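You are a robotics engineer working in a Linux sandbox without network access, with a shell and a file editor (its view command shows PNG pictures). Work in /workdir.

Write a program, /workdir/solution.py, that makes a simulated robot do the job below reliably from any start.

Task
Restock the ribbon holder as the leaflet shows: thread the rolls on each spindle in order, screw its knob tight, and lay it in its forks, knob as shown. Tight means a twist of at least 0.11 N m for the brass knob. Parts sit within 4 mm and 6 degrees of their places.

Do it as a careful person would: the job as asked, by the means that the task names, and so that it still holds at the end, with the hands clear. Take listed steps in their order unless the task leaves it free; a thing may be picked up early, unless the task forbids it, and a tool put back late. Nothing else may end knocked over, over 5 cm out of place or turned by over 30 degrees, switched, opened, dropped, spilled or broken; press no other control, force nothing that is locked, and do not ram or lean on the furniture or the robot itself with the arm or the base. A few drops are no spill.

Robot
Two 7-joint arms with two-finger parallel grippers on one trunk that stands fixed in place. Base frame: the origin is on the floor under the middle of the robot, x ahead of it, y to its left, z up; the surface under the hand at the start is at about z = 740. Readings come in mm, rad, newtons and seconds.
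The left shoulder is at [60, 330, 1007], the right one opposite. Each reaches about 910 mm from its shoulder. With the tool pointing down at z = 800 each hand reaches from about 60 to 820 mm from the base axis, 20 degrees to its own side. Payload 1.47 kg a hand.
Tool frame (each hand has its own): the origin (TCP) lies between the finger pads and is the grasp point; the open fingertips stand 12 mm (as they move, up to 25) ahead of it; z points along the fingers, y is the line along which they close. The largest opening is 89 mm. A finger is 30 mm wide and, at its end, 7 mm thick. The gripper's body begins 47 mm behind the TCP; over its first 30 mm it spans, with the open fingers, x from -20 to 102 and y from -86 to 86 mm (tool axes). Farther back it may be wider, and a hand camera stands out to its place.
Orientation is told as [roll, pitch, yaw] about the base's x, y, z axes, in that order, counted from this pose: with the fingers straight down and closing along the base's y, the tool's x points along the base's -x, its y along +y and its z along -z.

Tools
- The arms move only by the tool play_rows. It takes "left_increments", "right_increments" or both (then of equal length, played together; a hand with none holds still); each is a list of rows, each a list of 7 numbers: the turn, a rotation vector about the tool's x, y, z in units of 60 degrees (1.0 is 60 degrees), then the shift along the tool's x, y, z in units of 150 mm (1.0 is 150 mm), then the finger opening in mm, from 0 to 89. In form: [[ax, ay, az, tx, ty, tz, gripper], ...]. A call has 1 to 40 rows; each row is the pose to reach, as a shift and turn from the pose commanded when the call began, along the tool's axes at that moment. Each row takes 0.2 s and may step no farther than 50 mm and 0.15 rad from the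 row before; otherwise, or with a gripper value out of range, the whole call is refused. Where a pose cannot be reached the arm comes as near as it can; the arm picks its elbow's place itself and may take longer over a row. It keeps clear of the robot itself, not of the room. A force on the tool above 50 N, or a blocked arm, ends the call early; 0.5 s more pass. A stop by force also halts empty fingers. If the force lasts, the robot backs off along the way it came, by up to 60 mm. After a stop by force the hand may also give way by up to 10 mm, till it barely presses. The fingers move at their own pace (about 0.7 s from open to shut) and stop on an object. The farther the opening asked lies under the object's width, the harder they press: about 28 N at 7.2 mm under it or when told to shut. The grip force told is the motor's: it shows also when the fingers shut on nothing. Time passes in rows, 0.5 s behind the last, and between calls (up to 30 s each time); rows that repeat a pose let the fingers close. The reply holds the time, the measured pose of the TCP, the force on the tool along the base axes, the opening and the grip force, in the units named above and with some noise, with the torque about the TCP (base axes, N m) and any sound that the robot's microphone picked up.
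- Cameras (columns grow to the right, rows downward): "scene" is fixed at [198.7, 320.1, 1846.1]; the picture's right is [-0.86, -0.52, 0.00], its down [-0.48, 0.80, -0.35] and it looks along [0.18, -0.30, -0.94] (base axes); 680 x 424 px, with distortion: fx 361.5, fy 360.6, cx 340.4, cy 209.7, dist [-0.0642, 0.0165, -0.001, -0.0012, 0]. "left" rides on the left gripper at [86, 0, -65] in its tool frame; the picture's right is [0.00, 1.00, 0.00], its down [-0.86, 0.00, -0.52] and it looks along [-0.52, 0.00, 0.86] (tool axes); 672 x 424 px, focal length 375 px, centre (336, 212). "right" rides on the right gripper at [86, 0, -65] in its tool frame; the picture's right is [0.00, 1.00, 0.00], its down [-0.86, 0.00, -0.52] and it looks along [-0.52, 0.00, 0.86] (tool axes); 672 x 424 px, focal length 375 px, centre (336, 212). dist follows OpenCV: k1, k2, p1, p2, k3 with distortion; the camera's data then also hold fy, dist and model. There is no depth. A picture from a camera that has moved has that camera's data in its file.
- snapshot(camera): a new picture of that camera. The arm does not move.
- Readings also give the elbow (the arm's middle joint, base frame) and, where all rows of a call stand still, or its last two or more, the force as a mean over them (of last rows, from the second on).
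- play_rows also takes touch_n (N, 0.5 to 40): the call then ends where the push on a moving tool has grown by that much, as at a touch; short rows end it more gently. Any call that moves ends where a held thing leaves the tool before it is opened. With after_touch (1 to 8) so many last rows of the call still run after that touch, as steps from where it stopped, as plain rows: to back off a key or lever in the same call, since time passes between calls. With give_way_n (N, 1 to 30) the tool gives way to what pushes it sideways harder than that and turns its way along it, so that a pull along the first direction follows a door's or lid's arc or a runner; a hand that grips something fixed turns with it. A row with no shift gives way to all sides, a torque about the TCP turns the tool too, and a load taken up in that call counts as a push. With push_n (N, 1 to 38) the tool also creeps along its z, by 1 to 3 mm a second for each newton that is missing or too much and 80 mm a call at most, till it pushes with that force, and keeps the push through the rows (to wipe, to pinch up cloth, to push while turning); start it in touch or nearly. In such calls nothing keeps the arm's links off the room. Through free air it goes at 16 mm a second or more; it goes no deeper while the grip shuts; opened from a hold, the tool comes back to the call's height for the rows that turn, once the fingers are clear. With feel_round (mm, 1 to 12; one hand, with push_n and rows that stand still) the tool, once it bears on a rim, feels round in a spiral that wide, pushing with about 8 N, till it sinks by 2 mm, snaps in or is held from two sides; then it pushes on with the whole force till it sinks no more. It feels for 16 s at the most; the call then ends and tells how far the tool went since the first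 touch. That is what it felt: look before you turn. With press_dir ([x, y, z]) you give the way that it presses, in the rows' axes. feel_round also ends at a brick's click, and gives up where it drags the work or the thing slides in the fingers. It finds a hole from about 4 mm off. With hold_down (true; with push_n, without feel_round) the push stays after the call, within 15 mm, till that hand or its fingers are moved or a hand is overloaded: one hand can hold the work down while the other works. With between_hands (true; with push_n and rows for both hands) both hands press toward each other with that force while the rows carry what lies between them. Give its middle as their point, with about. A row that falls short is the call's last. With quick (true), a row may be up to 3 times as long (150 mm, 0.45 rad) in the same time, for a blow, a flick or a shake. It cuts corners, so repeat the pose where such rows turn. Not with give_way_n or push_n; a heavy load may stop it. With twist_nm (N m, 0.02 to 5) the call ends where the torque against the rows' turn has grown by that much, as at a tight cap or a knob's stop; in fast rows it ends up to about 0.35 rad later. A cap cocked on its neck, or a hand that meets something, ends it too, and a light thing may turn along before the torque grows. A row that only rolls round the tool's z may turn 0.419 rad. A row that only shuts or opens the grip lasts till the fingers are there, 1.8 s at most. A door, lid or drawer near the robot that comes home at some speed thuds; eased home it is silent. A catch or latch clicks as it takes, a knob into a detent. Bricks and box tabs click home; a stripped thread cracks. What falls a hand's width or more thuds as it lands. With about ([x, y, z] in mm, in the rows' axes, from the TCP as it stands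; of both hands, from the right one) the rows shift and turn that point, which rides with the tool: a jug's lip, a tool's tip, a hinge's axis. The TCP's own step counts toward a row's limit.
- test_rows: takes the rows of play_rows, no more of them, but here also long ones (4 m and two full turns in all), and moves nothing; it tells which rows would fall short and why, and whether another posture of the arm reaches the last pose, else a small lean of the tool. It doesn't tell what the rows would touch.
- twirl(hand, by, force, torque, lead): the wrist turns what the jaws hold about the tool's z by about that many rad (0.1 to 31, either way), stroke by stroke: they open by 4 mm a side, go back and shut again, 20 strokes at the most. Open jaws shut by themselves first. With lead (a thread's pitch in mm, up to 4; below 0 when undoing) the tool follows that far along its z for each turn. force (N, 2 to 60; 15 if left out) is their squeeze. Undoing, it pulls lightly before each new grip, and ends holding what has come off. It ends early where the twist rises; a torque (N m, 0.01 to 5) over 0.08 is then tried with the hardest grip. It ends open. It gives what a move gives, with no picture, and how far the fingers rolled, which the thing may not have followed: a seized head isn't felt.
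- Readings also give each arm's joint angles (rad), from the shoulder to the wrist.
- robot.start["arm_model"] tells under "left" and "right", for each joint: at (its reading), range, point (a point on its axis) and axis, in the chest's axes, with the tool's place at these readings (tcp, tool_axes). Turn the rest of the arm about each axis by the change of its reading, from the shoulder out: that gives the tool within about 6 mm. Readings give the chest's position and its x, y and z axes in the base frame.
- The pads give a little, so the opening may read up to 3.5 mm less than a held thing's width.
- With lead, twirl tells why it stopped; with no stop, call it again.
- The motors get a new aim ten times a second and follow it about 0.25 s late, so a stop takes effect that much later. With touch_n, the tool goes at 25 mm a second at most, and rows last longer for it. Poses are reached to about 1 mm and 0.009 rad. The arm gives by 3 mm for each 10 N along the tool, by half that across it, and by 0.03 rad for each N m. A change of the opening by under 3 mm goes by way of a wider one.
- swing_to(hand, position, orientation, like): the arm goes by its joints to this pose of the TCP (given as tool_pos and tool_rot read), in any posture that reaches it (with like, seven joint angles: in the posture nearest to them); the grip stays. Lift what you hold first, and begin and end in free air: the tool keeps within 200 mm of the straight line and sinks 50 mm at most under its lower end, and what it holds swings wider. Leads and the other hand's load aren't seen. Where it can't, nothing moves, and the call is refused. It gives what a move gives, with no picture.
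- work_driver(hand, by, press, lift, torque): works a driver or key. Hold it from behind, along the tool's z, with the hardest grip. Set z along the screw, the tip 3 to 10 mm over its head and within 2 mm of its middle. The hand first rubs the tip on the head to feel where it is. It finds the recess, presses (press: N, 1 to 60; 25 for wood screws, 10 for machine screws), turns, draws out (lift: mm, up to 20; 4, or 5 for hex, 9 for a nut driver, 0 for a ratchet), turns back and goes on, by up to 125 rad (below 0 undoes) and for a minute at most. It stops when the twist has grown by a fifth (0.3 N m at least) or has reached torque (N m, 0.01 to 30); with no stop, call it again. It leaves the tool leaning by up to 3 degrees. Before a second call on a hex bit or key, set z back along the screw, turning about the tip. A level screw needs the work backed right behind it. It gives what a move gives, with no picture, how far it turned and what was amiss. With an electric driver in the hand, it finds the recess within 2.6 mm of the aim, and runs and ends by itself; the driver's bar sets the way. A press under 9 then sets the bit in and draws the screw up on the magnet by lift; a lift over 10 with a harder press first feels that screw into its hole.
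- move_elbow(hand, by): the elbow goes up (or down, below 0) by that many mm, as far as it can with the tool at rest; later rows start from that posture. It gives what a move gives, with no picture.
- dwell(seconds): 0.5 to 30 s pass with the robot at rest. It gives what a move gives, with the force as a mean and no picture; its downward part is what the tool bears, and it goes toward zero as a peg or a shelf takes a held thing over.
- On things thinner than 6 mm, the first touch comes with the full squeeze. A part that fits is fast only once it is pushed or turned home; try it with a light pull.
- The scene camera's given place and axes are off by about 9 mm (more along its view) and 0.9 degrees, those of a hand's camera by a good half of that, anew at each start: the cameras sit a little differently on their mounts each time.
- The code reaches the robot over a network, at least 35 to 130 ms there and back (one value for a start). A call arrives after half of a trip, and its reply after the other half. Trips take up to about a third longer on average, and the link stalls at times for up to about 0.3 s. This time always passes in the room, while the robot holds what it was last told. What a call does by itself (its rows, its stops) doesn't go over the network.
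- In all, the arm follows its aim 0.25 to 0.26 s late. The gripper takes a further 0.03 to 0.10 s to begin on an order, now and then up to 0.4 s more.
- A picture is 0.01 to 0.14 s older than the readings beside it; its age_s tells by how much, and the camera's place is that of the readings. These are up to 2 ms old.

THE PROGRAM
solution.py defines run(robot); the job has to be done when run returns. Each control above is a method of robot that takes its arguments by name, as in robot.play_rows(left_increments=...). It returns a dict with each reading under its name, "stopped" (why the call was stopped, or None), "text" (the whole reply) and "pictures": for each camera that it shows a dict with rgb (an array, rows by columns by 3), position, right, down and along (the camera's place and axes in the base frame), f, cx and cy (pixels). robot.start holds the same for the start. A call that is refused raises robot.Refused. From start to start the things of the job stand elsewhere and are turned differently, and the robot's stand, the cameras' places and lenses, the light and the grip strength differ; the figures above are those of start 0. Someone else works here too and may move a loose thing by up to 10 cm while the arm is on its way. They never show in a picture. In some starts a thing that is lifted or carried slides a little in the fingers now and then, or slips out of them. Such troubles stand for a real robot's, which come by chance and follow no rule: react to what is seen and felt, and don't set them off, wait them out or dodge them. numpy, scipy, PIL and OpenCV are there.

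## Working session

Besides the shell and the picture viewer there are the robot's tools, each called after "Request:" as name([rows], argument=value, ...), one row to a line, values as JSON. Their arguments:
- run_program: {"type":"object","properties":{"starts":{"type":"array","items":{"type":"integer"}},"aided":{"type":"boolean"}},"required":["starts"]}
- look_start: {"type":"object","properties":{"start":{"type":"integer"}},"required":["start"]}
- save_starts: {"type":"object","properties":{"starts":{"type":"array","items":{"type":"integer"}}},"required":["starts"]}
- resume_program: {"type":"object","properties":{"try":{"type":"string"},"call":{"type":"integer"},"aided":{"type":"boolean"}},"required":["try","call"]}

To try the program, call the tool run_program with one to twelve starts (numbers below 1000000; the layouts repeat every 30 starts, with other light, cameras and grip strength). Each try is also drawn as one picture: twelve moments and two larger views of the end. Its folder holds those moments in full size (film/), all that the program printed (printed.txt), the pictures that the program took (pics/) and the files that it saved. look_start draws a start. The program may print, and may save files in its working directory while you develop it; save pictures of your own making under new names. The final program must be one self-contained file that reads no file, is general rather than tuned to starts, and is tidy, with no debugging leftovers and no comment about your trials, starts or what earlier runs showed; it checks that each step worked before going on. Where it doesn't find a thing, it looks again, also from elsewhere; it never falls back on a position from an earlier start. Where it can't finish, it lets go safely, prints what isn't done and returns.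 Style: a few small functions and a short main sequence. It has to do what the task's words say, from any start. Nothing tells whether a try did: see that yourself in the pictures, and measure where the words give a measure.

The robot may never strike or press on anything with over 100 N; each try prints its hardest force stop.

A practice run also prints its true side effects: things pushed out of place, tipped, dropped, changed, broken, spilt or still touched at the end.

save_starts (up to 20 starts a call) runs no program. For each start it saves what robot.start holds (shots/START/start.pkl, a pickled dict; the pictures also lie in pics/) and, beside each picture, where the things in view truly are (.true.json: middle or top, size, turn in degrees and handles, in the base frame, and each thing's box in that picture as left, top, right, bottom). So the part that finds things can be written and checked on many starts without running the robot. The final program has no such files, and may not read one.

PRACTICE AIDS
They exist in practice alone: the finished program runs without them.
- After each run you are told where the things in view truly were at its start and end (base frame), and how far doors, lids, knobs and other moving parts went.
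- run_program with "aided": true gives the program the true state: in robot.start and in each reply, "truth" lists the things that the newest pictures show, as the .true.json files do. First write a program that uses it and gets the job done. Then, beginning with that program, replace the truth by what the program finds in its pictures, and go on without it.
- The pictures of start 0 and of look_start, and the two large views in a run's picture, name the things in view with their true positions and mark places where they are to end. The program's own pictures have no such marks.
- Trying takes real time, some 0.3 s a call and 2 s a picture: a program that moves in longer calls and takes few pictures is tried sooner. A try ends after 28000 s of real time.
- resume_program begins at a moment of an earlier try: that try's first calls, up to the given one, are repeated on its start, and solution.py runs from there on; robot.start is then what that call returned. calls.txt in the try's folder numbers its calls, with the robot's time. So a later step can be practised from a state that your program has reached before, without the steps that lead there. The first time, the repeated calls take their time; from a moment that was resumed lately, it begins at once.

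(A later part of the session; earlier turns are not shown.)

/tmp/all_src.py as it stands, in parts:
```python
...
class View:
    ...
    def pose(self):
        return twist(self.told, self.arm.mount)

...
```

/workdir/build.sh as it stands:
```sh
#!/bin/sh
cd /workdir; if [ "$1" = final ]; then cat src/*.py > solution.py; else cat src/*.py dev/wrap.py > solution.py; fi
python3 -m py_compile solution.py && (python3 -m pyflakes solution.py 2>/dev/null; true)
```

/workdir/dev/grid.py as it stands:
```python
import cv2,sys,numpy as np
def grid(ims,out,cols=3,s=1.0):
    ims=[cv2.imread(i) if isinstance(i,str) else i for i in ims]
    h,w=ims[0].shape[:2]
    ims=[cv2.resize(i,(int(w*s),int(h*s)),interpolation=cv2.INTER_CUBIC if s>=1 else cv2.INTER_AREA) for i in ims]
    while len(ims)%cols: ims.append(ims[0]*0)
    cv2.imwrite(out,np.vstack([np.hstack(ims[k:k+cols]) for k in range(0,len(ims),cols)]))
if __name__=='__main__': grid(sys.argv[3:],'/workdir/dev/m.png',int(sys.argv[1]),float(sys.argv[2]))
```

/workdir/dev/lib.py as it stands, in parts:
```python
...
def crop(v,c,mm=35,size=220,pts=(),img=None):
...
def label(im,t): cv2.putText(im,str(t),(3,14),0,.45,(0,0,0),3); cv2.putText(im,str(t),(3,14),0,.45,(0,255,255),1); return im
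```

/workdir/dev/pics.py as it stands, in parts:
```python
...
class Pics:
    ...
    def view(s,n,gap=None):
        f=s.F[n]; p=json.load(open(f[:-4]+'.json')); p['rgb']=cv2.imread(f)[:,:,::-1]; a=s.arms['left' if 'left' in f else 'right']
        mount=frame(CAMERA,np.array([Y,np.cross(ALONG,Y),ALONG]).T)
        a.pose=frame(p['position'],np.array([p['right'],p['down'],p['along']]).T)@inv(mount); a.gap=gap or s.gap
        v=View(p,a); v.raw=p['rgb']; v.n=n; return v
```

View /workdir/runs/037_start141/film.png

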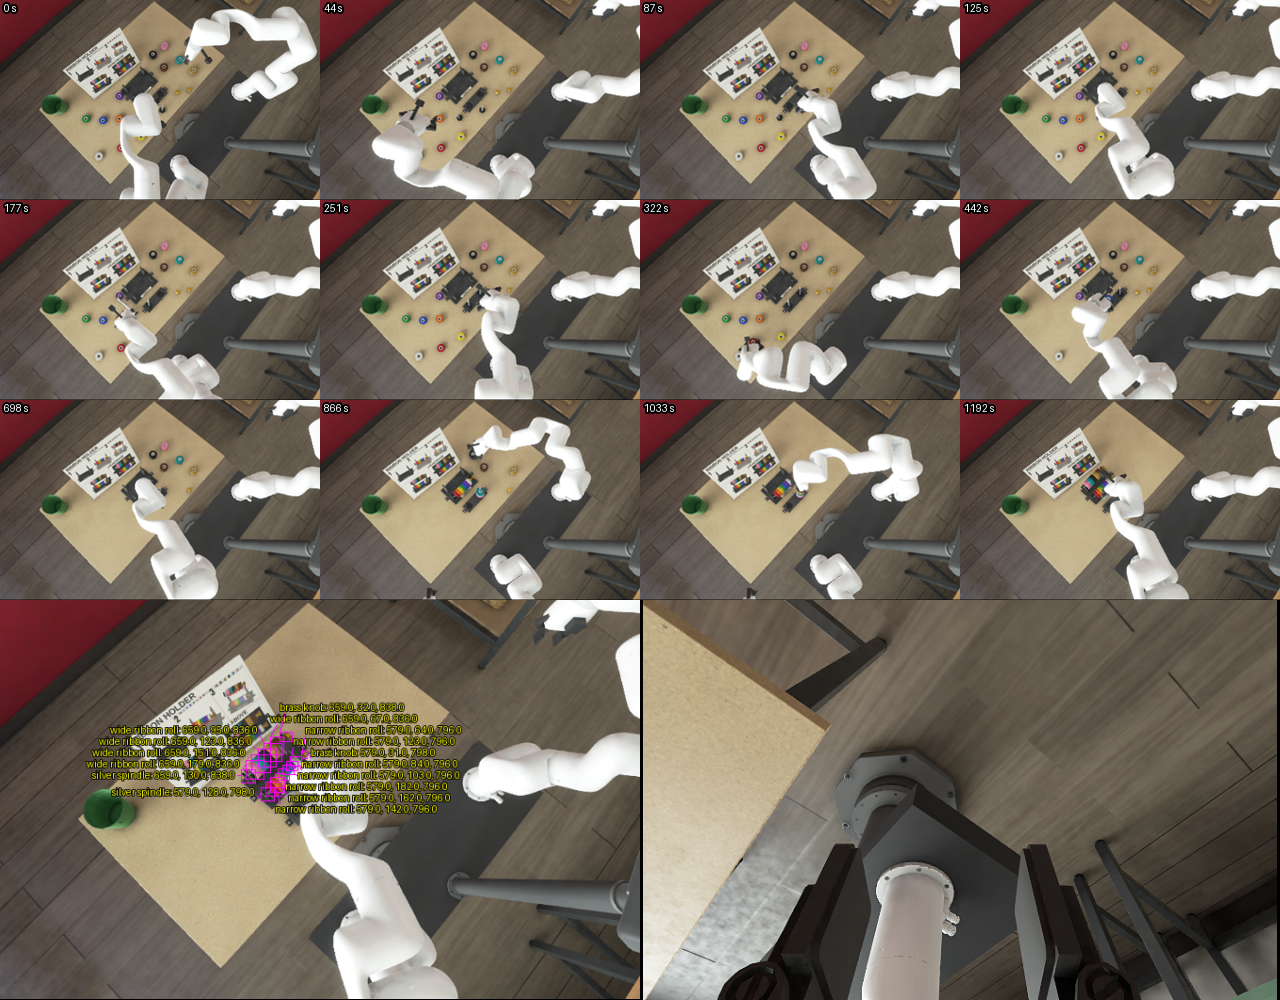

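```bash
cd /workdir; awk '/^6[6-9] /{p=1} /^112 /{p=0} p' runs/037_start141/log.txt | cut -c1-130
```

```text
66 t147 l move<reach_for<take<fetch<seat_spindle 10 [464.5, 283.5, 886.7] F [-0.3, -0.1, 0.2] gap 55.6 q [0.1, -0.1, -0.0, 2.4, -0
67 t149 l grip<take<fetch<seat_spindle 2 [464.3, 283.4, 886.6] F [0.4, -0.7, -0.2] gap 13.6 q [0.1, -0.1, -0.0, 2.4, -0.0, 0.8, 0.
68 snapshot look<take<fetch<seat_spindle
    trace [-0.7  0.5  0.   0.   0.  -0. ] 0.75 at [463.1 283.5 740. ]
69 t150 l move<take<fetch<seat_spindle 5 [464.2, 283.2, 910.7] F [-0.5, -0.1, -0.9] gap 13.6 q [0.1, -0.1, -0.0, 2.4, -0.0, 0.9, 0
70 t153 l fly<seat_spindle 20 [476.3, 239.9, 1107.1] F [-0.7, -2.3, -1.3] gap 0.2 q [0.2, -0.2, 0.0, 1.8, 0.0, 1.5, 0.2] ez 1304 s
!!! seat_spindle: the spindle slipped out of the fingers
71 t154 l grip<free_hands 2 [476.4, 243.1, 1107.3] F [0.3, -0.4, 0.1] gap 43.7 q [0.2, -0.2, 0.0, 1.8, 0.0, 1.5, 0.2] ez 1303 
72 t158 l fly<look_from<look_at<look_round<stands_in<seat_spindle 17 [398.0, 15.8, 1015.2] F [0.0, 0.3, -0.4] gap 43.7 q [0.3, -0.
73 t159 l grip<look_from<look_at<look_round<stands_in<seat_spindle 2 [398.1, 15.9, 1015.3] F [0.5, -0.9, -0.2] gap 88.8 q [0.3, -0
74 snapshot look<look_from<look_at<look_round<stands_in<seat_spindle
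75 t161 l fly<look_from<look_at<look_round<stands_in<seat_spindle 7 [401.2, 114.0, 1018.1] F [0.8, 1.6, 1.1] gap 88.8 q [0.3, -0.6
76 snapshot look<look_from<look_at<look_round<stands_in<seat_spindle
    stud_contrast -0.00
77 t164 l fly<look_from<look_at<seek<fetch<seat_spindle 9 [362.3, 242.0, 1019.2] F [-0.1, -0.3, -0.1] gap 88.8 q [0.4, -1.0, 0.0, 
78 snapshot look<look_from<look_at<seek<fetch<seat_spindle
79 t166 l fly<look_from<look_at<seek<fetch<seat_spindle 9 [475.2, 332.6, 1022.4] F [-0.2, 0.1, -0.5] gap 88.8 q [0.3, -0.6, -0.3, 
80 snapshot look<look_from<look_at<seek<fetch<seat_spindle
81 t169 l fly<look_from<look_at<seek<fetch<seat_spindle 11 [472.7, 150.8, 1019.3] F [0.5, -0.3, -0.2] gap 88.8 q [0.3, -0.4, 0.1, 
82 snapshot look<look_from<look_at<seek<fetch<seat_spindle
    locate spindle True (array([583. , 285.1, 753.3]), array([ 1. ,  0. , -0.1]))
    plan_fetch spindle left tilt 80 polar [ 534.    -4.4 -234.    -0.2    0.2    4.9] stretch 520 stopover [-105.   -70.6]
83 t177 l fly<look_from<confirm<fetch<seat_spindle 11 [502.2, 340.3, 987.1] F [-0.3, 0.9, -0.3] gap 35.4 q [0.3, -0.4, -0.3, 2.6, 
84 t178 l grip<look_from<confirm<fetch<seat_spindle 2 [502.3, 340.2, 987.2] F [0.1, 1.4, 0.6] gap 88.2 q [0.3, -0.4, -0.3, 2.6, -0
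85 snapshot look<look_from<confirm<fetch<seat_spindle
86 t180 l fly<look_from<confirm<fetch<seat_spindle 8 [504.8, 228.6, 982.4] F [0.2, 0.4, 0.6] gap 88.2 q [0.3, -0.4, -0.0, 2.6, -0.
87 snapshot look<look_from<confirm<fetch<seat_spindle
    locate spindle True (array([583.7, 285.1, 763. ]), array([1., 0., 0.]))
88 t185 l fly<reach_for<take<fetch<seat_spindle 15 [589.0, 297.0, 865.7] F [-0.4, 0.5, 0.3] gap 36.5 q [0.2, 0.5, -0.4, 1.7, 0.8, 
89 t190 l move<reach_for<take<fetch<seat_spindle 10 [591.6, 296.6, 780.0] F [0.8, 0.1, -1.0] gap 36.5 q [0.2, 0.7, -0.4, 1.8, 0.8,
90 t191 l grip<take<fetch<seat_spindle 2 [591.7, 296.4, 780.5] F [0.2, -0.1, 1.7] gap 12.4 q [0.2, 0.7, -0.4, 1.8, 0.8, 1.2, -0.7]
91 t192 l move<take<fetch<seat_spindle 5 [592.5, 295.2, 806.0] F [0.3, 0.2, -1.9] gap 12.4 q [0.2, 0.6, -0.4, 1.8, 0.8, 1.2, -0.6]
92 t201 l fly<put_down<fetch<seat_spindle 40 [350.7, 37.1, 866.1] F [-1.7, 0.6, -0.6] gap 12.4 q [1.3, 0.5, 0.0, 2.1, -1.1, 1.7, 2
93 t202 l fly<put_down<fetch<seat_spindle 1 [347.7, 36.0, 865.6] F [-0.9, 0.0, -1.7] gap 12.4 q [1.3, 0.5, 0.0, 2.1, -1.1, 1.7, 2.
94 t204 l move<put_down<fetch<seat_spindle 11 [346.6, 36.8, 840.8] F [-0.2, -0.1, -0.6] gap 12.4 q [1.3, 0.6, 0.0, 2.1, -1.1, 1.6,
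95 t206 l grip<release<put_down<fetch<seat_spindle 2 [346.6, 36.8, 840.8] F [-0.3, 0.0, 0.0] gap 53.8 q [1.3, 0.6, 0.0, 2.1, -1.1,
96 t207 l move<release<put_down<fetch<seat_spindle 4 [345.1, 37.6, 911.0] F [-0.6, -0.3, 0.2] gap 53.8 q [1.3, 0.4, 0.1, 2.1, -1.1
    plan_fetch spindle left tilt 0 polar [ 414.   -42.7 -122.     0.     0.    22.6] stretch 360 stopover None
97 t213 l fly<look_from<confirm<fetch<seat_spindle 24 [380.5, 91.1, 984.9] F [0.6, -0.6, 0.0] gap 56.2 q [1.1, -0.3, -0.4, 2.2, -0
98 snapshot look<look_from<confirm<fetch<seat_spindle
99 t215 l fly<look_from<confirm<fetch<seat_spindle 6 [347.4, 6.5, 984.5] F [0.0, 0.4, -0.3] gap 56.2 q [1.2, -0.1, -0.3, 2.1, -0.0
100 snapshot look<look_from<confirm<fetch<seat_spindle
    locate spindle True (array([361.7,  49.7, 831.5]), array([0., 0., 1.]))
    best_trace spindle [ -0.9   0.4   0.    0.    0.  -17.5] 0.82 at [360.8  50.1 740. ]
101 t216 l fly<reach_for<take<fetch<seat_spindle 5 [360.6, 49.7, 969.5] F [-0.3, 0.4, 0.2] gap 56.2 q [1.1, -0.2, -0.4, 2.2, -0.1,
102 t221 l move<reach_for<take<fetch<seat_spindle 10 [361.9, 51.6, 884.6] F [-0.4, 0.6, -1.2] gap 56.2 q [1.1, -0.1, -0.4, 2.4, -0
103 t222 l move<settle<take<fetch<seat_spindle 2 [360.5, 50.2, 885.9] F [0.3, 0.3, 0.1] gap 56.2 q [1.1, -0.1, -0.4, 2.4, -0.0, 0.
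104 t223 l grip<take<fetch<seat_spindle 2 [360.6, 50.2, 885.9] F [0.2, 0.6, -0.6] gap 13.2 q [1.1, -0.1, -0.4, 2.4, -0.0, 0.8, 0.5
105 snapshot look<take<fetch<seat_spindle
    trace [-0.2  0.1  0.   0.   0.   0. ] 0.73 at [360.6  50.3 740. ]
106 t224 l move<take<fetch<seat_spindle 5 [361.1, 50.5, 910.8] F [0.1, 0.9, -1.6] gap 13.2 q [1.1, -0.1, -0.3, 2.3, -0.1, 0.9, 0.5
107 t226 l fly<seat_spindle 7 [468.8, 63.9, 931.3] F [0.5, 0.5, -2.3] gap 13.2 q [1.0, 0.1, -0.4, 2.0, 0.0, 1.0, 0.5] ez 1295 
108 t227 l move<insert_hex<seat_spindle 2 [469.4, 51.8, 930.6] F [0.7, 0.6, -1.5] gap 13.2 q [1.0, 0.1, -0.4, 2.0, 0.1, 1.0, 0.6] 
109 t231 l move<insert_hex<seat_spindle 15 [469.4, 53.1, 900.9] F [-0.1, 0.0, 0.2] gap 13.2 q [1.1, 0.2, -0.5, 2.1, 0.1, 0.9, 0.5]
110 t232 l insert_hex<seat_spindle 3 [469.8, 41.1, 909.6] F [0.4, 0.3, -1.3] gap 13.2 q [1.1, 0.3, -0.5, 1.9, -0.0, 1.1, 0.7] ez 1
111 t233 l move<settle<insert_hex<seat_spindle 2 [468.4, 41.5, 909.6] F [0.4, 0.5, -0.9] gap 13.2 q [1.1, 0.3, -0.5, 1.9, -0.0, 1.
```

```bash
cd /workdir; ./build.sh final; cp solution.py old/final_038.py; cp -r src old/src_038; awk 'length>120' solution.py | wc -l; tail -12 solution.py; cat src/d_*.py
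```

```text
0
        achieve(cell, lay_spindle, stack)
    if stacks[1].whole.dropped:
        achieve(cell, check_forks, stacks[0])


def run(robot):
    cell = Cell(robot)
    try:
        restock(cell)
    except Unfinished as reason:
        print(f"Stopped: {reason}. Not in place:", ", ".join(part.name for part in cell.parts if part.loose))
        let_go(cell)


# ---------------------------------------------------------------- the bench
# Its frame lies on the table under the middle of the socket block, with x toward the holder.

BLOCK, PLATE = [(-32, -95, 0), (32, 95, 16)], [(75, -114, 0), (224, 114, 8)]
LABEL = filled((80, -44, 8), (90, 44, 8))
SOCKET_Y, SOCKET_FLOOR = 55, 4
FRONT_FORKS, BACK_FORKS = (110, 0, 56.5), (190, 0, 96.5)
FORK_Y, FORK_PLAY = 84, 4  # a spindle in its forks can slide this far either way
FORKS_MIDDLE = 100.25  # measured along a spindle, from its hex head
FIXTURES = np.array([BLOCK, PLATE, [(-9, -113, 0), (9, 113, 5)], [(141, -137, 0), (159, 137, 5)]]
                    + [[(x - 17, y - 3, 0), (x + 17, y + 3, z + 17)]
                       for x, _, z in (FRONT_FORKS, BACK_FORKS) for y in (-FORK_Y, FORK_Y)], float)
FRONT_EDGE, BACK_STRIP, HALF_WIDTH = -160, 385, 590
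OFF_TABLE = np.array([[(FRONT_EDGE - 120, y, 0), (FRONT_EDGE, y + 200, 0)] for y in range(-700, 700, 200)], float)
LEAFLET = filled((0, -215, 0), (0, 215, 280), 16) @ turn(Y, 12).T


def plate_edges(low, high):
    """A plate's outline but for its screw tabs: upper edges where the side faces away, lower ones elsewhere."""
    middle, half, rows = np.add(low, high) * [0.5, 0.5, 0], np.subtract(high, low) / 2, []
    for across, along in (X, Y), (Y, X):
        for offset in np.arange(3 - half @ along, half @ along - 2, 6):
            if across is X or abs(offset) > 18:
                rows += [[*middle + sign * across * half + offset * along + z * Z, *sign * across, facing]
                         for sign in (-1, 1) for z, facing in ((high[2], -1), (0, 1))]
    return np.array(rows)


def match(image, grid, boxes):
    """The score and frame at which boxes, turned by up to 30 degrees, best stand out in a top view."""
    fits = []
    for yaw in range(-30, 31, 3):
        points = (top_view((0, 0), (280, 280), 0, 4) @ turn(Z, yaw))[:, :, None, :2]
        out = np.maximum(boxes[:, 0, :2] - points, points - boxes[:, 1, :2]).max(-1).min(-1)
        inside, around = out < 0, abs(out - 14) < 10
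        score = cv2.filter2D(image, -1, inside / inside.sum() - around / around.sum(), borderType=cv2.BORDER_REPLICATE)
        fits.append((score.max(), frame(grid[np.unravel_index(score.argmax(), score.shape)], turn(Z, yaw))))
    return max(fits, key=lambda fit: fit[0])


def spot_bench(view):
    """The bench's rough frame, from the dark pattern that block and holder make."""
    grid = top_view((600, 50), (400, 500), TABLE, 4)
    dark = darkness(view.sample(grid + 10 * Z))
    score, pose = match(np.nan_to_num(dark - np.nanmedian(dark)), grid, FIXTURES[:2])
    if score < 0.25:
        raise Mishap("the holder isn't in view")
    return pose


def fit_bench(views, rough):
    edges = np.r_[plate_edges(*BLOCK), plate_edges(*PLATE)]
    fits = [trace(views, shifted(rough, offset), edges, darkness, (9, 9, 0, 0, 0, 0.1), (14, 6, 2, 1))
            for offset in [0 * X, *circle(15, 0, 6)]]
    pose, share = max(fits, key=lambda fit: fit[1])
    if share < 0.5:
        raise Mishap("the holder's outline isn't clear")
    return pose


def table_colours(view):
    return view.sample(place(view.arm.bench, top_view((50, 0), (200, 560), 0, 10))).reshape(-1, 3)


def find_leaflet(views, bench):
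    """The frame of the leaflet's lower edge, from the patch of table that no picture shows."""
    local = top_view((360, 0), (200, 400), 0, 4)
    offs = np.array([norm(tint(view.sample(place(bench, local))) - view.arm.table_tint, axis=-1) for view in views])
    hidden = np.nan_to_num(np.clip(np.fmin.reduce(offs) / 0.05 - 1.2, 0, 1), nan=0.5)
    hidden[(local[..., 0] < PLATE[1][0] + 4) & (abs(local[..., 1]) < PLATE[1][1] + 4)] = 0.3
    return bench @ match(hidden, local, np.array([[(0, -210), (70, 210)]]))[1]
```

Request:
run_program(starts=[145,146,147,148,149,150,151,152,153,154])

```text
start 145: the program ran to its end; ended at 993 s after 361 calls; force stops 0; side effects: none; picture: runs/038_start145/film.png
truly, at the start (base frame, mm): silver spindle middle [473.0, 172.0, 831.0], turned -123.0 degrees; narrow ribbon roll middle [620.0, 211.0, 750.0], turned 131.0 degrees; narrow ribbon roll middle [327.0, 526.0, 750.0], turned 69.0 degrees; narrow ribbon roll middle [536.0, 357.0, 750.0], turned -32.0 degrees; narrow ribbon roll middle [493.0, 536.0, 750.0], turned 95.0 degrees; narrow ribbon roll middle [401.0, 328.0, 750.0], turned -26.0 degrees; narrow ribbon roll middle [426.0, 438.0, 750.0], turned 85.0 degrees; narrow ribbon roll middle [744.0, 329.0, 750.0], turned -169.0 degrees; silver spindle middle [420.0, -111.0, 831.0], turned 170.0 degrees; wide ribbon roll middle [442.0, -394.0, 754.0], turned -61.0 degrees; wide ribbon roll middle [362.0, 213.0, 754.0], turned -88.0 degrees; wide ribbon roll middle [533.0, -157.0, 754.0], turned -47.0 degrees; wide ribbon roll middle [319.0, -37.0, 754.0], turned 82.0 degrees; wide ribbon roll middle [395.0, -196.0, 754.0], turned 60.0 degrees; brass knob middle [309.0, 40.0, 756.0],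 turned -129.0 degrees; brass knob middle [307.0, -226.0, 756.0], turned 48.0 degrees
truly, at the end (base frame, mm): silver spindle middle [530.0, 79.0, 798.0], turned 180.0 degrees; narrow ribbon roll middle [531.0, 133.0, 796.0], turned 180.0 degrees; narrow ribbon roll middle [531.0, 114.0, 796.0], turned 0.0 degrees; narrow ribbon roll middle [530.0, 94.0, 796.0], turned 0.0 degrees; narrow ribbon roll middle [530.0, 74.0, 796.0], turned 0.0 degrees; narrow ribbon roll middle [531.0, 55.0, 796.0], turned 0.0 degrees; narrow ribbon roll middle [531.0, 34.0, 796.0], turned 0.0 degrees; narrow ribbon roll middle [530.0, 14.0, 796.0], turned 180.0 degrees; silver spindle middle [611.0, 78.0, 838.0], turned 0.0 degrees; wide ribbon roll middle [610.0, 128.0, 836.0], turned 0.0 degrees; wide ribbon roll middle [610.0, 100.0, 836.0], turned -180.0 degrees; wide ribbon roll middle [611.0, 72.0, 836.0], turned -180.0 degrees; wide ribbon roll middle [611.0, 45.0, 836.0], turned 0.0 degrees; wide ribbon roll middle [611.0, 17.0, 836.0], turned 0.0 degrees; brass knob middle [530.0, -18.0, 798.0], turned 180.0 degrees; brass knob middle [611.0, -19.0, 838.0], turned 0.0 degrees

start 146: the program ran to its end; ended at 1047 s after 370 calls; force stops 0; side effects: none; picture: runs/038_start146/film.png
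truly, at the start (base frame, mm): silver spindle middle [433.0, 208.0, 833.0], turned 40.0 degrees; narrow ribbon roll middle [335.0, 255.0, 750.0], turned 23.0 degrees; narrow ribbon roll middle [385.0, 539.0, 750.0], turned 141.0 degrees; narrow ribbon roll middle [646.0, 251.0, 750.0], turned 122.0 degrees; narrow ribbon roll middle [633.0, 374.0, 750.0], turned -123.0 degrees; narrow ribbon roll middle [629.0, 478.0, 750.0], turned -22.0 degrees; narrow ribbon roll middle [321.0, 7.0, 750.0], turned 76.0 degrees; narrow ribbon roll middle [392.0, 430.0, 750.0], turned -7.0 degrees; silver spindle middle [539.0, -111.0, 831.0], turned 178.0 degrees; wide ribbon roll middle [323.0, -209.0, 754.0], turned -166.0 degrees; wide ribbon roll middle [444.0, -151.0, 754.0], turned 169.0 degrees; wide ribbon roll middle [574.0, -286.0, 754.0], turned -117.0 degrees; wide ribbon roll middle [296.0, -106.0, 754.0], turned -12.0 degrees; wide ribbon roll middle [382.0, -376.0, 754.0], turned 54.0 degrees; brass knob middle [507.0, 278.0, 756.0], turned -32.0 degrees; brass knob middle [325.0, 109.0, 756.0], turned -118.0 degrees
truly, at the end (base frame, mm): silver spindle middle [530.0, 79.0, 798.0], turned 0.0 degrees; narrow ribbon roll middle [530.0, 133.0, 796.0], turned 0.0 degrees; narrow ribbon roll middle [530.0, 113.0, 796.0], turned -179.0 degrees; narrow ribbon roll middle [530.0, 94.0, 796.0], turned 0.0 degrees; narrow ribbon roll middle [530.0, 74.0, 796.0], turned -180.0 degrees; narrow ribbon roll middle [530.0, 55.0, 796.0], turned -180.0 degrees; narrow ribbon roll middle [530.0, 34.0, 796.0], turned -179.0 degrees; narrow ribbon roll middle [531.0, 15.0, 796.0], turned 0.0 degrees; silver spindle middle [611.0, 79.0, 838.0], turned 0.0 degrees; wide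 ribbon roll middle [611.0, 129.0, 836.0], turned -180.0 degrees; wide ribbon roll middle [611.0, 101.0, 836.0], turned -1.0 degrees; wide ribbon roll middle [611.0, 73.0, 836.0], turned -180.0 degrees; wide ribbon roll middle [611.0, 45.0, 836.0], turned 0.0 degrees; wide ribbon roll middle [611.0, 17.0, 836.0], turned 0.0 degrees; brass knob middle [611.0, -18.0, 838.0], turned -180.0 degrees; brass knob middle [531.0, -18.0, 798.0], turned -180.0 degrees

start 147: the program ran to its end; ended at 1031 s after 367 calls; force stops 0; side effects: none; picture: runs/038_start147/film.png
truly, at the start (base frame, mm): silver spindle middle [640.0, 247.0, 831.0], turned -52.0 degrees; narrow ribbon roll middle [724.0, 238.0, 750.0], turned -97.0 degrees; narrow ribbon roll middle [515.0, 456.0, 750.0], turned 87.0 degrees; narrow ribbon roll middle [526.0, 182.0, 750.0], turned 80.0 degrees; narrow ribbon roll middle [386.0, 397.0, 750.0], turned -141.0 degrees; narrow ribbon roll middle [646.0, 383.0, 750.0], turned 14.0 degrees; narrow ribbon roll middle [419.0, 160.0, 750.0], turned 111.0 degrees; narrow ribbon roll middle [535.0, 322.0, 750.0], turned -111.0 degrees; silver spindle middle [702.0, -152.0, 831.0], turned 88.0 degrees; wide ribbon roll middle [594.0, -411.0, 754.0], turned -81.0 degrees; wide ribbon roll middle [352.0, -94.0, 754.0], turned 165.0 degrees; wide ribbon roll middle [623.0, -249.0, 754.0], turned -24.0 degrees; wide ribbon roll middle [435.0, -408.0, 754.0], turned 100.0 degrees; wide ribbon roll middle [477.0, -199.0, 754.0], turned 90.0 degrees; brass knob middle [347.0, 119.0, 756.0], turned 157.0 degrees; brass knob middle [483.0, -305.0, 756.0], turned 74.0 degrees
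truly, at the end (base frame, mm): silver spindle middle [579.0, 30.0, 798.0], turned 0.0 degrees; narrow ribbon roll middle [578.0, 83.0, 796.0], turned 180.0 degrees; narrow ribbon roll middle [579.0, 64.0, 796.0], turned 0.0 degrees; narrow ribbon roll middle [578.0, 44.0, 796.0], turned 0.0 degrees; narrow ribbon roll middle [579.0, 25.0, 796.0], turned 180.0 degrees; narrow ribbon roll middle [579.0, 5.0, 796.0], turned 0.0 degrees; narrow ribbon roll middle [579.0, -16.0, 796.0], turned -180.0 degrees; narrow ribbon roll middle [579.0, -36.0, 796.0], turned -180.0 degrees; silver spindle middle [661.0, 29.0, 838.0], turned 0.0 degrees; wide ribbon roll middle [660.0, 79.0, 836.0], turned 180.0 degrees; wide ribbon roll middle [660.0, 51.0, 836.0], turned 180.0 degrees; wide ribbon roll middle [661.0, 23.0, 836.0], turned 180.0 degrees; wide ribbon roll middle [660.0, -5.0, 836.0], turned 0.0 degrees; wide ribbon roll middle [660.0, -33.0, 836.0], turned 0.0 degrees; brass knob middle [579.0, -67.0, 798.0], turned 180.0 degrees; brass knob middle [660.0, -68.0, 838.0], turned 0.0 degrees

start 148: the program ran to its end; ended at 436 s after 208 calls; force stops 0; side effects: none; picture: runs/038_start148/film.png
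truly, at the start (base frame, mm): silver spindle middle [349.0, -50.0, 831.0], turned 173.0 degrees; narrow ribbon roll middle [530.0, 220.0, 750.0], turned 66.0 degrees; narrow ribbon roll middle [405.0, 172.0, 750.0], turned -177.0 degrees; narrow ribbon roll middle [717.0, 289.0, 750.0], turned -107.0 degrees; narrow ribbon roll middle [376.0, 52.0, 750.0], turned -172.0 degrees; narrow ribbon roll middle [536.0, 448.0, 750.0], turned 84.0 degrees; narrow ribbon roll middle [356.0, 441.0, 750.0], turned -91.0 degrees; narrow ribbon roll middle [438.0, 294.0, 750.0], turned -168.0 degrees; silver spindle middle [355.0, -150.0, 831.0], turned -96.0 degrees; wide ribbon roll middle [585.0, -290.0, 754.0], turned -59.0 degrees; wide ribbon roll middle [371.0, -284.0, 754.0], turned -91.0 degrees; wide ribbon roll middle [599.0, -159.0, 754.0], turned 15.0 degrees; wide ribbon roll middle [495.0, -156.0, 754.0], turned 17.0 degrees; wide ribbon roll middle [461.0, -305.0, 754.0], turned -38.0 degrees; brass knob middle [410.0, -71.0, 756.0], turned 40.0 degrees; brass knob middle [689.0, -191.0, 756.0], turned 37.0 degrees
truly, at the end (base frame, mm): silver spindle middle [470.0, 75.0, 835.0], turned 150.0 degrees; narrow ribbon roll middle [471.0, 74.0, 782.0], turned 49.0 degrees; narrow ribbon roll middle [470.0, 74.0, 801.0], turned -146.0 degrees; narrow ribbon roll middle [530.0, 133.0, 755.0], turned -125.0 degrees; narrow ribbon roll middle [376.0, 52.0, 750.0], turned -172.0 degrees; narrow ribbon roll middle [536.0, 448.0, 750.0], turned 84.0 degrees; silver spindle middle [470.0, -35.0, 835.0], turned -89.0 degrees; wide ribbon roll middle [585.0, -290.0, 754.0], turned -59.0 degrees; wide ribbon roll middle [371.0, -284.0, 754.0], turned -91.0 degrees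; wide ribbon roll middle [599.0, -159.0, 754.0], turned 15.0 degrees; wide ribbon roll middle [495.0, -156.0, 754.0], turned 17.0 degrees; wide ribbon roll middle [461.0, -305.0, 754.0], turned -38.0 degrees; brass knob middle [410.0, -380.0, 756.0], turned 70.0 degrees; brass knob middle [689.0, -191.0, 756.0], turned 37.0 degrees; leaflet middle [865.0, -71.0, 873.0], turned -80.0 degrees
thread_roll: the yellow slipped out of the fingers
thread_roll: the fingers did not close on the yellow
thread_roll: the fingers did not close on the yellow
thread_roll: the fingers did not close on the yellow
thread_roll: the fingers did not close on the yellow
Stopped: thread_roll failed again and again. Not in place: yellow, green, blue, purple, white, pink, teal, black, gold, brown, knob, knob

start 149: the program ran to its end; ended at 1097 s after 397 calls; force stops 0; side effects: none; picture: runs/038_start149/film.png
truly, at the start (base frame, mm): silver spindle middle [459.0, 383.0, 831.0], turned 39.0 degrees; narrow ribbon roll middle [663.0, 539.0, 750.0], turned -1.0 degrees; narrow ribbon roll middle [453.0, 594.0, 750.0], turned -58.0 degrees; narrow ribbon roll middle [475.0, 300.0, 750.0], turned -133.0 degrees; narrow ribbon roll middle [358.0, 497.0, 750.0], turned -67.0 degrees; narrow ribbon roll middle [570.0, 491.0, 750.0], turned -52.0 degrees; narrow ribbon roll middle [443.0, 476.0, 750.0], turned -112.0 degrees; narrow ribbon roll middle [724.0, 389.0, 750.0], turned 167.0 degrees; silver spindle middle [607.0, 309.0, 831.0], turned 99.0 degrees; wide ribbon roll middle [379.0, -269.0, 754.0], turned -34.0 degrees; wide ribbon roll middle [508.0, -176.0, 754.0], turned 91.0 degrees; wide ribbon roll middle [635.0, -48.0, 754.0], turned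 -30.0 degrees; wide ribbon roll middle [480.0, -94.0, 754.0], turned 81.0 degrees; wide ribbon roll middle [525.0, -295.0, 754.0], turned 37.0 degrees; brass knob middle [362.0, 362.0, 756.0], turned 97.0 degrees; brass knob middle [375.0, 137.0, 756.0], turned 113.0 degrees
truly, at the end (base frame, mm): silver spindle middle [660.0, 129.0, 838.0], turned 1.0 degrees; narrow ribbon roll middle [581.0, 182.0, 796.0], turned 180.0 degrees; narrow ribbon roll middle [581.0, 162.0, 796.0], turned 180.0 degrees; narrow ribbon roll middle [581.0, 143.0, 796.0], turned 180.0 degrees; narrow ribbon roll middle [580.0, 123.0, 796.0], turned 0.0 degrees; narrow ribbon roll middle [580.0, 104.0, 796.0], turned 180.0 degrees; narrow ribbon roll middle [580.0, 84.0, 796.0], turned 180.0 degrees; narrow ribbon roll middle [580.0, 64.0, 796.0], turned -180.0 degrees; silver spindle middle [580.0, 128.0, 798.0], turned -1.0 degrees; wide ribbon roll middle [660.0, 179.0, 836.0], turned 0.0 degrees; wide ribbon roll middle [659.0, 151.0, 836.0], turned 0.0 degrees; wide ribbon roll middle [660.0, 123.0, 836.0], turned -180.0 degrees; wide ribbon roll middle [660.0, 95.0, 836.0], turned 1.0 degrees; wide ribbon roll middle [660.0, 67.0, 836.0], turned 1.0 degrees; brass knob middle [660.0, 32.0, 838.0], turned -180.0 degrees; brass knob middle [580.0, 31.0, 798.0], turned -180.0 degrees

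start 150: the program ran to its end; ended at 1083 s after 418 calls; force stops 0; side effects: none; picture: runs/038_start150/film.png
truly, at the start (base frame, mm): silver spindle middle [420.0, 174.0, 831.0], turned -72.0 degrees; narrow ribbon roll middle [409.0, 483.0, 750.0], turned -150.0 degrees; narrow ribbon roll middle [562.0, 467.0, 750.0], turned 133.0 degrees; narrow ribbon roll middle [349.0, 281.0, 750.0], turned -5.0 degrees; narrow ribbon roll middle [654.0, 210.0, 750.0], turned 17.0 degrees; narrow ribbon roll middle [313.0, 397.0, 750.0], turned 120.0 degrees; narrow ribbon roll middle [513.0, 248.0, 750.0], turned 142.0 degrees; narrow ribbon roll middle [442.0, 337.0, 750.0], turned -154.0 degrees; silver spindle middle [317.0, 51.0, 831.0], turned -171.0 degrees; wide ribbon roll middle [437.0, -389.0, 754.0], turned -125.0 degrees; wide ribbon roll middle [376.0, -279.0, 754.0], turned 11.0 degrees; wide ribbon roll middle [654.0, -141.0, 754.0], turned -142.0 degrees; wide ribbon roll middle [674.0, -291.0, 754.0], turned -149.0 degrees; wide ribbon roll middle [386.0, -164.0, 754.0], turned 8.0 degrees; brass knob middle [463.0, -140.0, 756.0], turned 121.0 degrees; brass knob middle [499.0, -291.0, 756.0], turned 2.0 degrees
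truly, at the end (base frame, mm): silver spindle middle [531.0, 29.0, 798.0], turned 0.0 degrees; narrow ribbon roll middle [531.0, 83.0, 796.0], turned -180.0 degrees; narrow ribbon roll middle [531.0, 63.0, 796.0], turned 0.0 degrees; narrow ribbon roll middle [531.0, 44.0, 796.0], turned 0.0 degrees; narrow ribbon roll middle [531.0, 24.0, 796.0], turned 0.0 degrees; narrow ribbon roll middle [531.0, 4.0, 796.0], turned -180.0 degrees; narrow ribbon roll middle [531.0, -16.0, 796.0], turned 180.0 degrees; narrow ribbon roll middle [531.0, -36.0, 796.0], turned 180.0 degrees; silver spindle middle [610.0, 29.0, 838.0], turned 0.0 degrees; wide ribbon roll middle [610.0, 79.0, 836.0], turned -180.0 degrees; wide ribbon roll middle [609.0, 51.0, 836.0], turned 0.0 degrees; wide ribbon roll middle [610.0, 23.0, 836.0], turned -180.0 degrees; wide ribbon roll middle [610.0, -5.0, 836.0], turned -180.0 degrees; wide ribbon roll middle [610.0, -33.0, 836.0], turned 180.0 degrees; brass knob middle [531.0, -68.0, 798.0], turned -180.0 degrees; brass knob middle [610.0, -68.0, 838.0], turned 180.0 degrees
screw_knob: the fingers did not close on the knob

start 151: the program ran to its end; ended at 1183 s after 454 calls; force stops 0; side effects: none; picture: runs/038_start151/film.png
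truly, at the start (base frame, mm): silver spindle middle [528.0, -222.0, 831.0], turned 88.0 degrees; narrow ribbon roll middle [433.0, 311.0, 750.0], turned 118.0 degrees; narrow ribbon roll middle [536.0, 208.0, 750.0], turned -15.0 degrees; narrow ribbon roll middle [682.0, 199.0, 750.0], turned -27.0 degrees; narrow ribbon roll middle [432.0, 195.0, 750.0], turned 91.0 degrees; narrow ribbon roll middle [680.0, 318.0, 750.0], turned 56.0 degrees; narrow ribbon roll middle [406.0, 111.0, 750.0], turned 86.0 degrees; narrow ribbon roll middle [580.0, 304.0, 750.0], turned 176.0 degrees; silver spindle middle [488.0, -149.0, 831.0], turned 20.0 degrees; wide ribbon roll middle [495.0, -328.0, 754.0], turned 42.0 degrees; wide ribbon roll middle [647.0, -174.0, 754.0], turned 62.0 degrees; wide ribbon roll middle [403.0, -221.0, 754.0], turned 132.0 degrees; wide ribbon roll middle [361.0, -41.0, 754.0], turned 3.0 degrees; wide ribbon roll middle [664.0, -333.0, 754.0], turned -36.0 degrees; brass knob middle [338.0, 166.0, 756.0], turned 48.0 degrees; brass knob middle [422.0, -133.0, 756.0], turned 39.0 degrees
truly, at the end (base frame, mm): silver spindle middle [661.0, 29.0, 838.0], turned 0.0 degrees; narrow ribbon roll middle [579.0, 82.0, 796.0], turned -180.0 degrees; narrow ribbon roll middle [579.0, 63.0, 796.0], turned 0.0 degrees; narrow ribbon roll middle [579.0, 43.0, 796.0], turned 0.0 degrees; narrow ribbon roll middle [579.0, 24.0, 796.0], turned -180.0 degrees; narrow ribbon roll middle [579.0, 4.0, 796.0], turned 0.0 degrees; narrow ribbon roll middle [579.0, -16.0, 796.0], turned -180.0 degrees; narrow ribbon roll middle [579.0, -35.0, 796.0], turned 180.0 degrees; silver spindle middle [579.0, 29.0, 798.0], turned 0.0 degrees; wide ribbon roll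 middle [661.0, 78.0, 836.0], turned 0.0 degrees; wide ribbon roll middle [660.0, 51.0, 836.0], turned 0.0 degrees; wide ribbon roll middle [660.0, 23.0, 836.0], turned 0.0 degrees; wide ribbon roll middle [661.0, -5.0, 836.0], turned 0.0 degrees; wide ribbon roll middle [661.0, -33.0, 836.0], turned 180.0 degrees; brass knob middle [579.0, -68.0, 798.0], turned 0.0 degrees; brass knob middle [660.0, -68.0, 838.0], turned 0.0 degrees
thread_roll: the fingers did not close on the blue
thread_roll: the white slipped out of the fingers

start 152: the program ran to its end; ended at 1036 s after 390 calls; force stops 0; side effects: none; picture: runs/038_start152/film.png
truly, at the start (base frame, mm): silver spindle middle [679.0, 425.0, 831.0], turned 24.0 degrees; narrow ribbon roll middle [577.0, 355.0, 750.0], turned -41.0 degrees; narrow ribbon roll middle [693.0, 513.0, 750.0], turned 121.0 degrees; narrow ribbon roll middle [538.0, 487.0, 750.0], turned 6.0 degrees; narrow ribbon roll middle [433.0, 269.0, 750.0], turned -94.0 degrees; narrow ribbon roll middle [545.0, 585.0, 750.0], turned -58.0 degrees; narrow ribbon roll middle [448.0, 582.0, 750.0], turned -112.0 degrees; narrow ribbon roll middle [411.0, 356.0, 750.0], turned 70.0 degrees; silver spindle middle [420.0, 176.0, 831.0], turned 143.0 degrees; wide ribbon roll middle [485.0, -61.0, 754.0], turned 123.0 degrees; wide ribbon roll middle [569.0, -61.0, 754.0], turned -90.0 degrees; wide ribbon roll middle [677.0, -74.0, 754.0], turned 69.0 degrees; wide ribbon roll middle [547.0, -291.0, 754.0], turned 125.0 degrees; wide ribbon roll middle [441.0, -184.0, 754.0], turned 50.0 degrees; brass knob middle [676.0, 304.0, 756.0], turned 66.0 degrees; brass knob middle [401.0, -50.0, 756.0], turned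 155.0 degrees
truly, at the end (base frame, mm): silver spindle middle [711.0, 129.0, 838.0], turned 0.0 degrees; narrow ribbon roll middle [631.0, 182.0, 796.0], turned 179.0 degrees; narrow ribbon roll middle [631.0, 162.0, 796.0], turned 0.0 degrees; narrow ribbon roll middle [631.0, 143.0, 796.0], turned 180.0 degrees; narrow ribbon roll middle [631.0, 123.0, 796.0], turned 5.0 degrees; narrow ribbon roll middle [631.0, 103.0, 796.0], turned 180.0 degrees; narrow ribbon roll middle [631.0, 84.0, 796.0], turned 180.0 degrees; narrow ribbon roll middle [631.0, 64.0, 796.0], turned 0.0 degrees; silver spindle middle [631.0, 128.0, 798.0], turned -180.0 degrees; wide ribbon roll middle [711.0, 178.0, 836.0], turned 0.0 degrees; wide ribbon roll middle [711.0, 151.0, 836.0], turned -180.0 degrees; wide ribbon roll middle [711.0, 123.0, 836.0], turned 0.0 degrees; wide ribbon roll middle [711.0, 95.0, 836.0], turned 0.0 degrees; wide ribbon roll middle [711.0, 67.0, 836.0], turned 0.0 degrees; brass knob middle [631.0, 31.0, 798.0], turned 0.0 degrees; brass knob middle [711.0, 32.0, 838.0], turned 0.0 degrees
thread_roll: the yellow slipped out of the fingers

start 153: the program ran to its end; ended at 1079 s after 390 calls; force stops 0; side effects: none; picture: runs/038_start153/film.png
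truly, at the start (base frame, mm): silver spindle middle [801.0, -91.0, 831.0], turned 124.0 degrees; narrow ribbon roll middle [475.0, 154.0, 750.0], turned -78.0 degrees; narrow ribbon roll middle [492.0, 336.0, 750.0], turned -84.0 degrees; narrow ribbon roll middle [598.0, 321.0, 750.0], turned 102.0 degrees; narrow ribbon roll middle [480.0, 245.0, 750.0], turned -103.0 degrees; narrow ribbon roll middle [701.0, 338.0, 750.0], turned 60.0 degrees; narrow ribbon roll middle [649.0, 224.0, 750.0], turned -75.0 degrees; narrow ribbon roll middle [735.0, 439.0, 750.0], turned -84.0 degrees; silver spindle middle [439.0, -226.0, 831.0], turned -82.0 degrees; wide ribbon roll middle [665.0, -322.0, 754.0], turned -150.0 degrees; wide ribbon roll middle [476.0, -27.0, 754.0], turned 39.0 degrees; wide ribbon roll middle [524.0, -373.0, 754.0], turned -81.0 degrees; wide ribbon roll middle [537.0, -236.0, 754.0], turned 5.0 degrees; wide ribbon roll middle [734.0, -210.0, 754.0], turned 146.0 degrees; brass knob middle [588.0, 480.0, 756.0], turned -16.0 degrees; brass knob middle [577.0, -119.0, 756.0], turned -174.0 degrees
truly, at the end (base frame, mm): silver spindle middle [680.0, 78.0, 798.0], turned -180.0 degrees; narrow ribbon roll middle [680.0, 132.0, 796.0], turned -180.0 degrees; narrow ribbon roll middle [680.0, 112.0, 796.0], turned -180.0 degrees; narrow ribbon roll middle [680.0, 93.0, 796.0], turned 0.0 degrees; narrow ribbon roll middle [680.0, 73.0, 796.0], turned -180.0 degrees; narrow ribbon roll middle [681.0, 53.0, 796.0], turned 0.0 degrees; narrow ribbon roll middle [681.0, 34.0, 796.0], turned -180.0 degrees; narrow ribbon roll middle [681.0, 14.0, 796.0], turned -180.0 degrees; silver spindle middle [761.0, 79.0, 838.0], turned 0.0 degrees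; wide ribbon roll middle [761.0, 129.0, 836.0], turned -180.0 degrees; wide ribbon roll middle [760.0, 101.0, 836.0], turned 0.0 degrees; wide ribbon roll middle [761.0, 73.0, 836.0], turned -180.0 degrees; wide ribbon roll middle [761.0, 44.0, 836.0], turned 0.0 degrees; wide ribbon roll middle [760.0, 16.0, 837.0], turned 180.0 degrees; brass knob middle [761.0, -18.0, 838.0], turned -180.0 degrees; brass knob middle [681.0, -19.0, 798.0], turned -180.0 degrees
screw_knob: the knob has shifted in the fingers

start 154: the program ran to its end; ended at 988 s after 364 calls; force stops 0; side effects: none; picture: runs/038_start154/film.png
truly, at the start (base frame, mm): silver spindle middle [694.0, 263.0, 831.0], turned 86.0 degrees; narrow ribbon roll middle [875.0, 429.0, 750.0], turned 165.0 degrees; narrow ribbon roll middle [594.0, 323.0, 750.0], turned -140.0 degrees; narrow ribbon roll middle [763.0, 286.0, 750.0], turned -2.0 degrees; narrow ribbon roll middle [572.0, 484.0, 750.0], turned 43.0 degrees; narrow ribbon roll middle [782.0, 400.0, 750.0], turned 42.0 degrees; narrow ribbon roll middle [519.0, 91.0, 750.0], turned 180.0 degrees; narrow ribbon roll middle [681.0, 353.0, 750.0], turned 63.0 degrees; silver spindle middle [582.0, -251.0, 831.0], turned 20.0 degrees; wide ribbon roll middle [668.0, -354.0, 754.0], turned 142.0 degrees; wide ribbon roll middle [754.0, -226.0, 754.0], turned 96.0 degrees; wide ribbon roll middle [701.0, -145.0, 754.0], turned -8.0 degrees; wide ribbon roll middle [618.0, -125.0, 754.0], turned -11.0 degrees; wide ribbon roll middle [514.0, -67.0, 754.0], turned 109.0 degrees; brass knob middle [669.0, 202.0, 756.0], turned -157.0 degrees; brass knob middle [668.0, 91.0, 756.0], turned 66.0 degrees
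truly, at the end (base frame, mm): silver spindle middle [731.0, 79.0, 798.0], turned 0.0 degrees; narrow ribbon roll middle [731.0, 133.0, 796.0], turned 0.0 degrees; narrow ribbon roll middle [731.0, 114.0, 796.0], turned -180.0 degrees; narrow ribbon roll middle [731.0, 94.0, 796.0], turned 180.0 degrees; narrow ribbon roll middle [731.0, 74.0, 796.0], turned 0.0 degrees; narrow ribbon roll middle [731.0, 55.0, 796.0], turned 0.0 degrees; narrow ribbon roll middle [732.0, 34.0, 796.0], turned -180.0 degrees; narrow ribbon roll middle [731.0, 15.0, 796.0], turned 0.0 degrees; silver spindle middle [810.0, 80.0, 838.0], turned 0.0 degrees; wide ribbon roll middle [810.0, 129.0, 836.0], turned 180.0 degrees; wide ribbon roll middle [810.0, 101.0, 836.0], turned 180.0 degrees; wide ribbon roll middle [810.0, 74.0, 836.0], turned 0.0 degrees; wide ribbon roll middle [810.0, 46.0, 836.0], turned 0.0 degrees; wide ribbon roll middle [810.0, 18.0, 836.0], turned -180.0 degrees; brass knob middle [731.0, -18.0, 798.0], turned -180.0 degrees; brass knob middle [810.0, -17.0, 838.0], turned 0.0 degrees
```

```bash
cd /workdir/dev; cat > g2.py <<'EOF'
from pics import *
import lib
r=Pics('038_start148',68); cell=r.cell
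print(cell.bench)
print([(n,r.F[n][-8],r.view(n).pose[:3,3].astype(int).tolist()) for n in r.ns if n>125])
if __name__=='__main__':
    c=np.array([530,133,755.])
    ims=[]
    for n in r.ns[-16:]:
        im=crop(r.view(n),c,70,300,img=r.view(n).raw[:,:,::-1])
        if im is not None: ims.append(label(im,n))
    montage(ims,'m.png',4,1)
EOF
python3 g2.py; sed -n 135,210p ../runs/038_start148/calls.txt | tr '\n' ';'; ls ../runs/038_start148
```

```text
[[  1.    0.    0.  470. ]
 [ -0.    1.    0.   18.6]
 [  0.    0.    1.  740. ]
 [  0.    0.    0.    1. ]]
[(126, 'l', [462, 40, 1074]), (133, 'l', [462, 41, 1092]), (135, 'l', [737, 261, 931]), (145, 'l', [446, 15, 1122]), (147, 'l', [446, 115, 1121]), (149, 'l', [405, 67, 1124]), (151, 'l', [515, 157, 1125]), (153, 'l', [515, -22, 1125]), (155, 'l', [521, 139, 937]), (163, 'l', [466, 124, 1125]), (165, 'l', [575, 212, 1125]), (167, 'l', [574, 32, 1126]), (171, 'l', [518, 140, 937]), (179, 'l', [467, 122, 1125]), (181, 'l', [574, 213, 1125]), (183, 'l', [574, 32, 1124]), (185, 'l', [518, 138, 936]), (193, 'l', [464, 122, 1125]), (195, 'l', [574, 213, 1125]), (197, 'l', [574, 32, 1125]), (201, 'l', [519, 139, 938])]
135 294.1 s snapshot;136 295.5 s play_rows;137 298.5 s play_rows;138 299.4 s play_rows;139 301.1 s play_rows;140 302.7 s play_rows;141 307.1 s play_rows;142 308.4 s play_rows;143 313.8 s play_rows;144 315.2 s play_rows;145 315.2 s snapshot;146 317.2 s play_rows;147 317.3 s snapshot;148 319.1 s play_rows;149 319.1 s snapshot;150 321.5 s play_rows;151 321.6 s snapshot;152 324.0 s play_rows;153 324.0 s snapshot;154 331.3 s play_rows;155 331.3 s snapshot;156 332.8 s play_rows;157 335.7 s play_rows;158 337.4 s play_rows;159 338.6 s play_rows;160 340.1 s play_rows;161 346.1 s play_rows;162 347.3 s play_rows;163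 347.4 s snapshot;164 349.5 s play_rows;165 349.6 s snapshot;166 352.0 s play_rows;167 352.0 s snapshot;168 356.2 s play_rows;169 358.0 s swing_to;170 363.8 s play_rows;171 363.8 s snapshot;172 365.2 s play_rows;173 368.2 s play_rows;174 369.9 s play_rows;175 371.5 s play_rows;176 373.1 s play_rows;177 379.0 s play_rows;178 380.2 s play_rows;179 380.3 s snapshot;180 382.5 s play_rows;181 382.5 s snapshot;182 384.9 s play_rows;183 385.0 s snapshot;184 391.8 s play_rows;185 391.9 s snapshot;186 393.3 s play_rows;187 396.3 s play_rows;188 398.0 s play_rows;189 399.1 s play_rows;190 400.7 s play_rows;191 406.7 s play_rows;192 407.9 s play_rows;193 407.9 s snapshot;194 410.1 s play_rows;195 410.2 s snapshot;196 412.6 s play_rows;197 412.6 s snapshot;198 416.9 s play_rows;199 418.9 s swing_to;200 424.6 s play_rows;201 424.8 s snapshot;202 426.2 s play_rows;203 429.2 s play_rows;204 430.5 s play_rows;205 431.7 s play_rows;206 433.3 s play_rows;207 435.4 s play_rows;208 436.4 s play_rows;calls.txt
film
film.png
pics
printed.txt
solution.py
```

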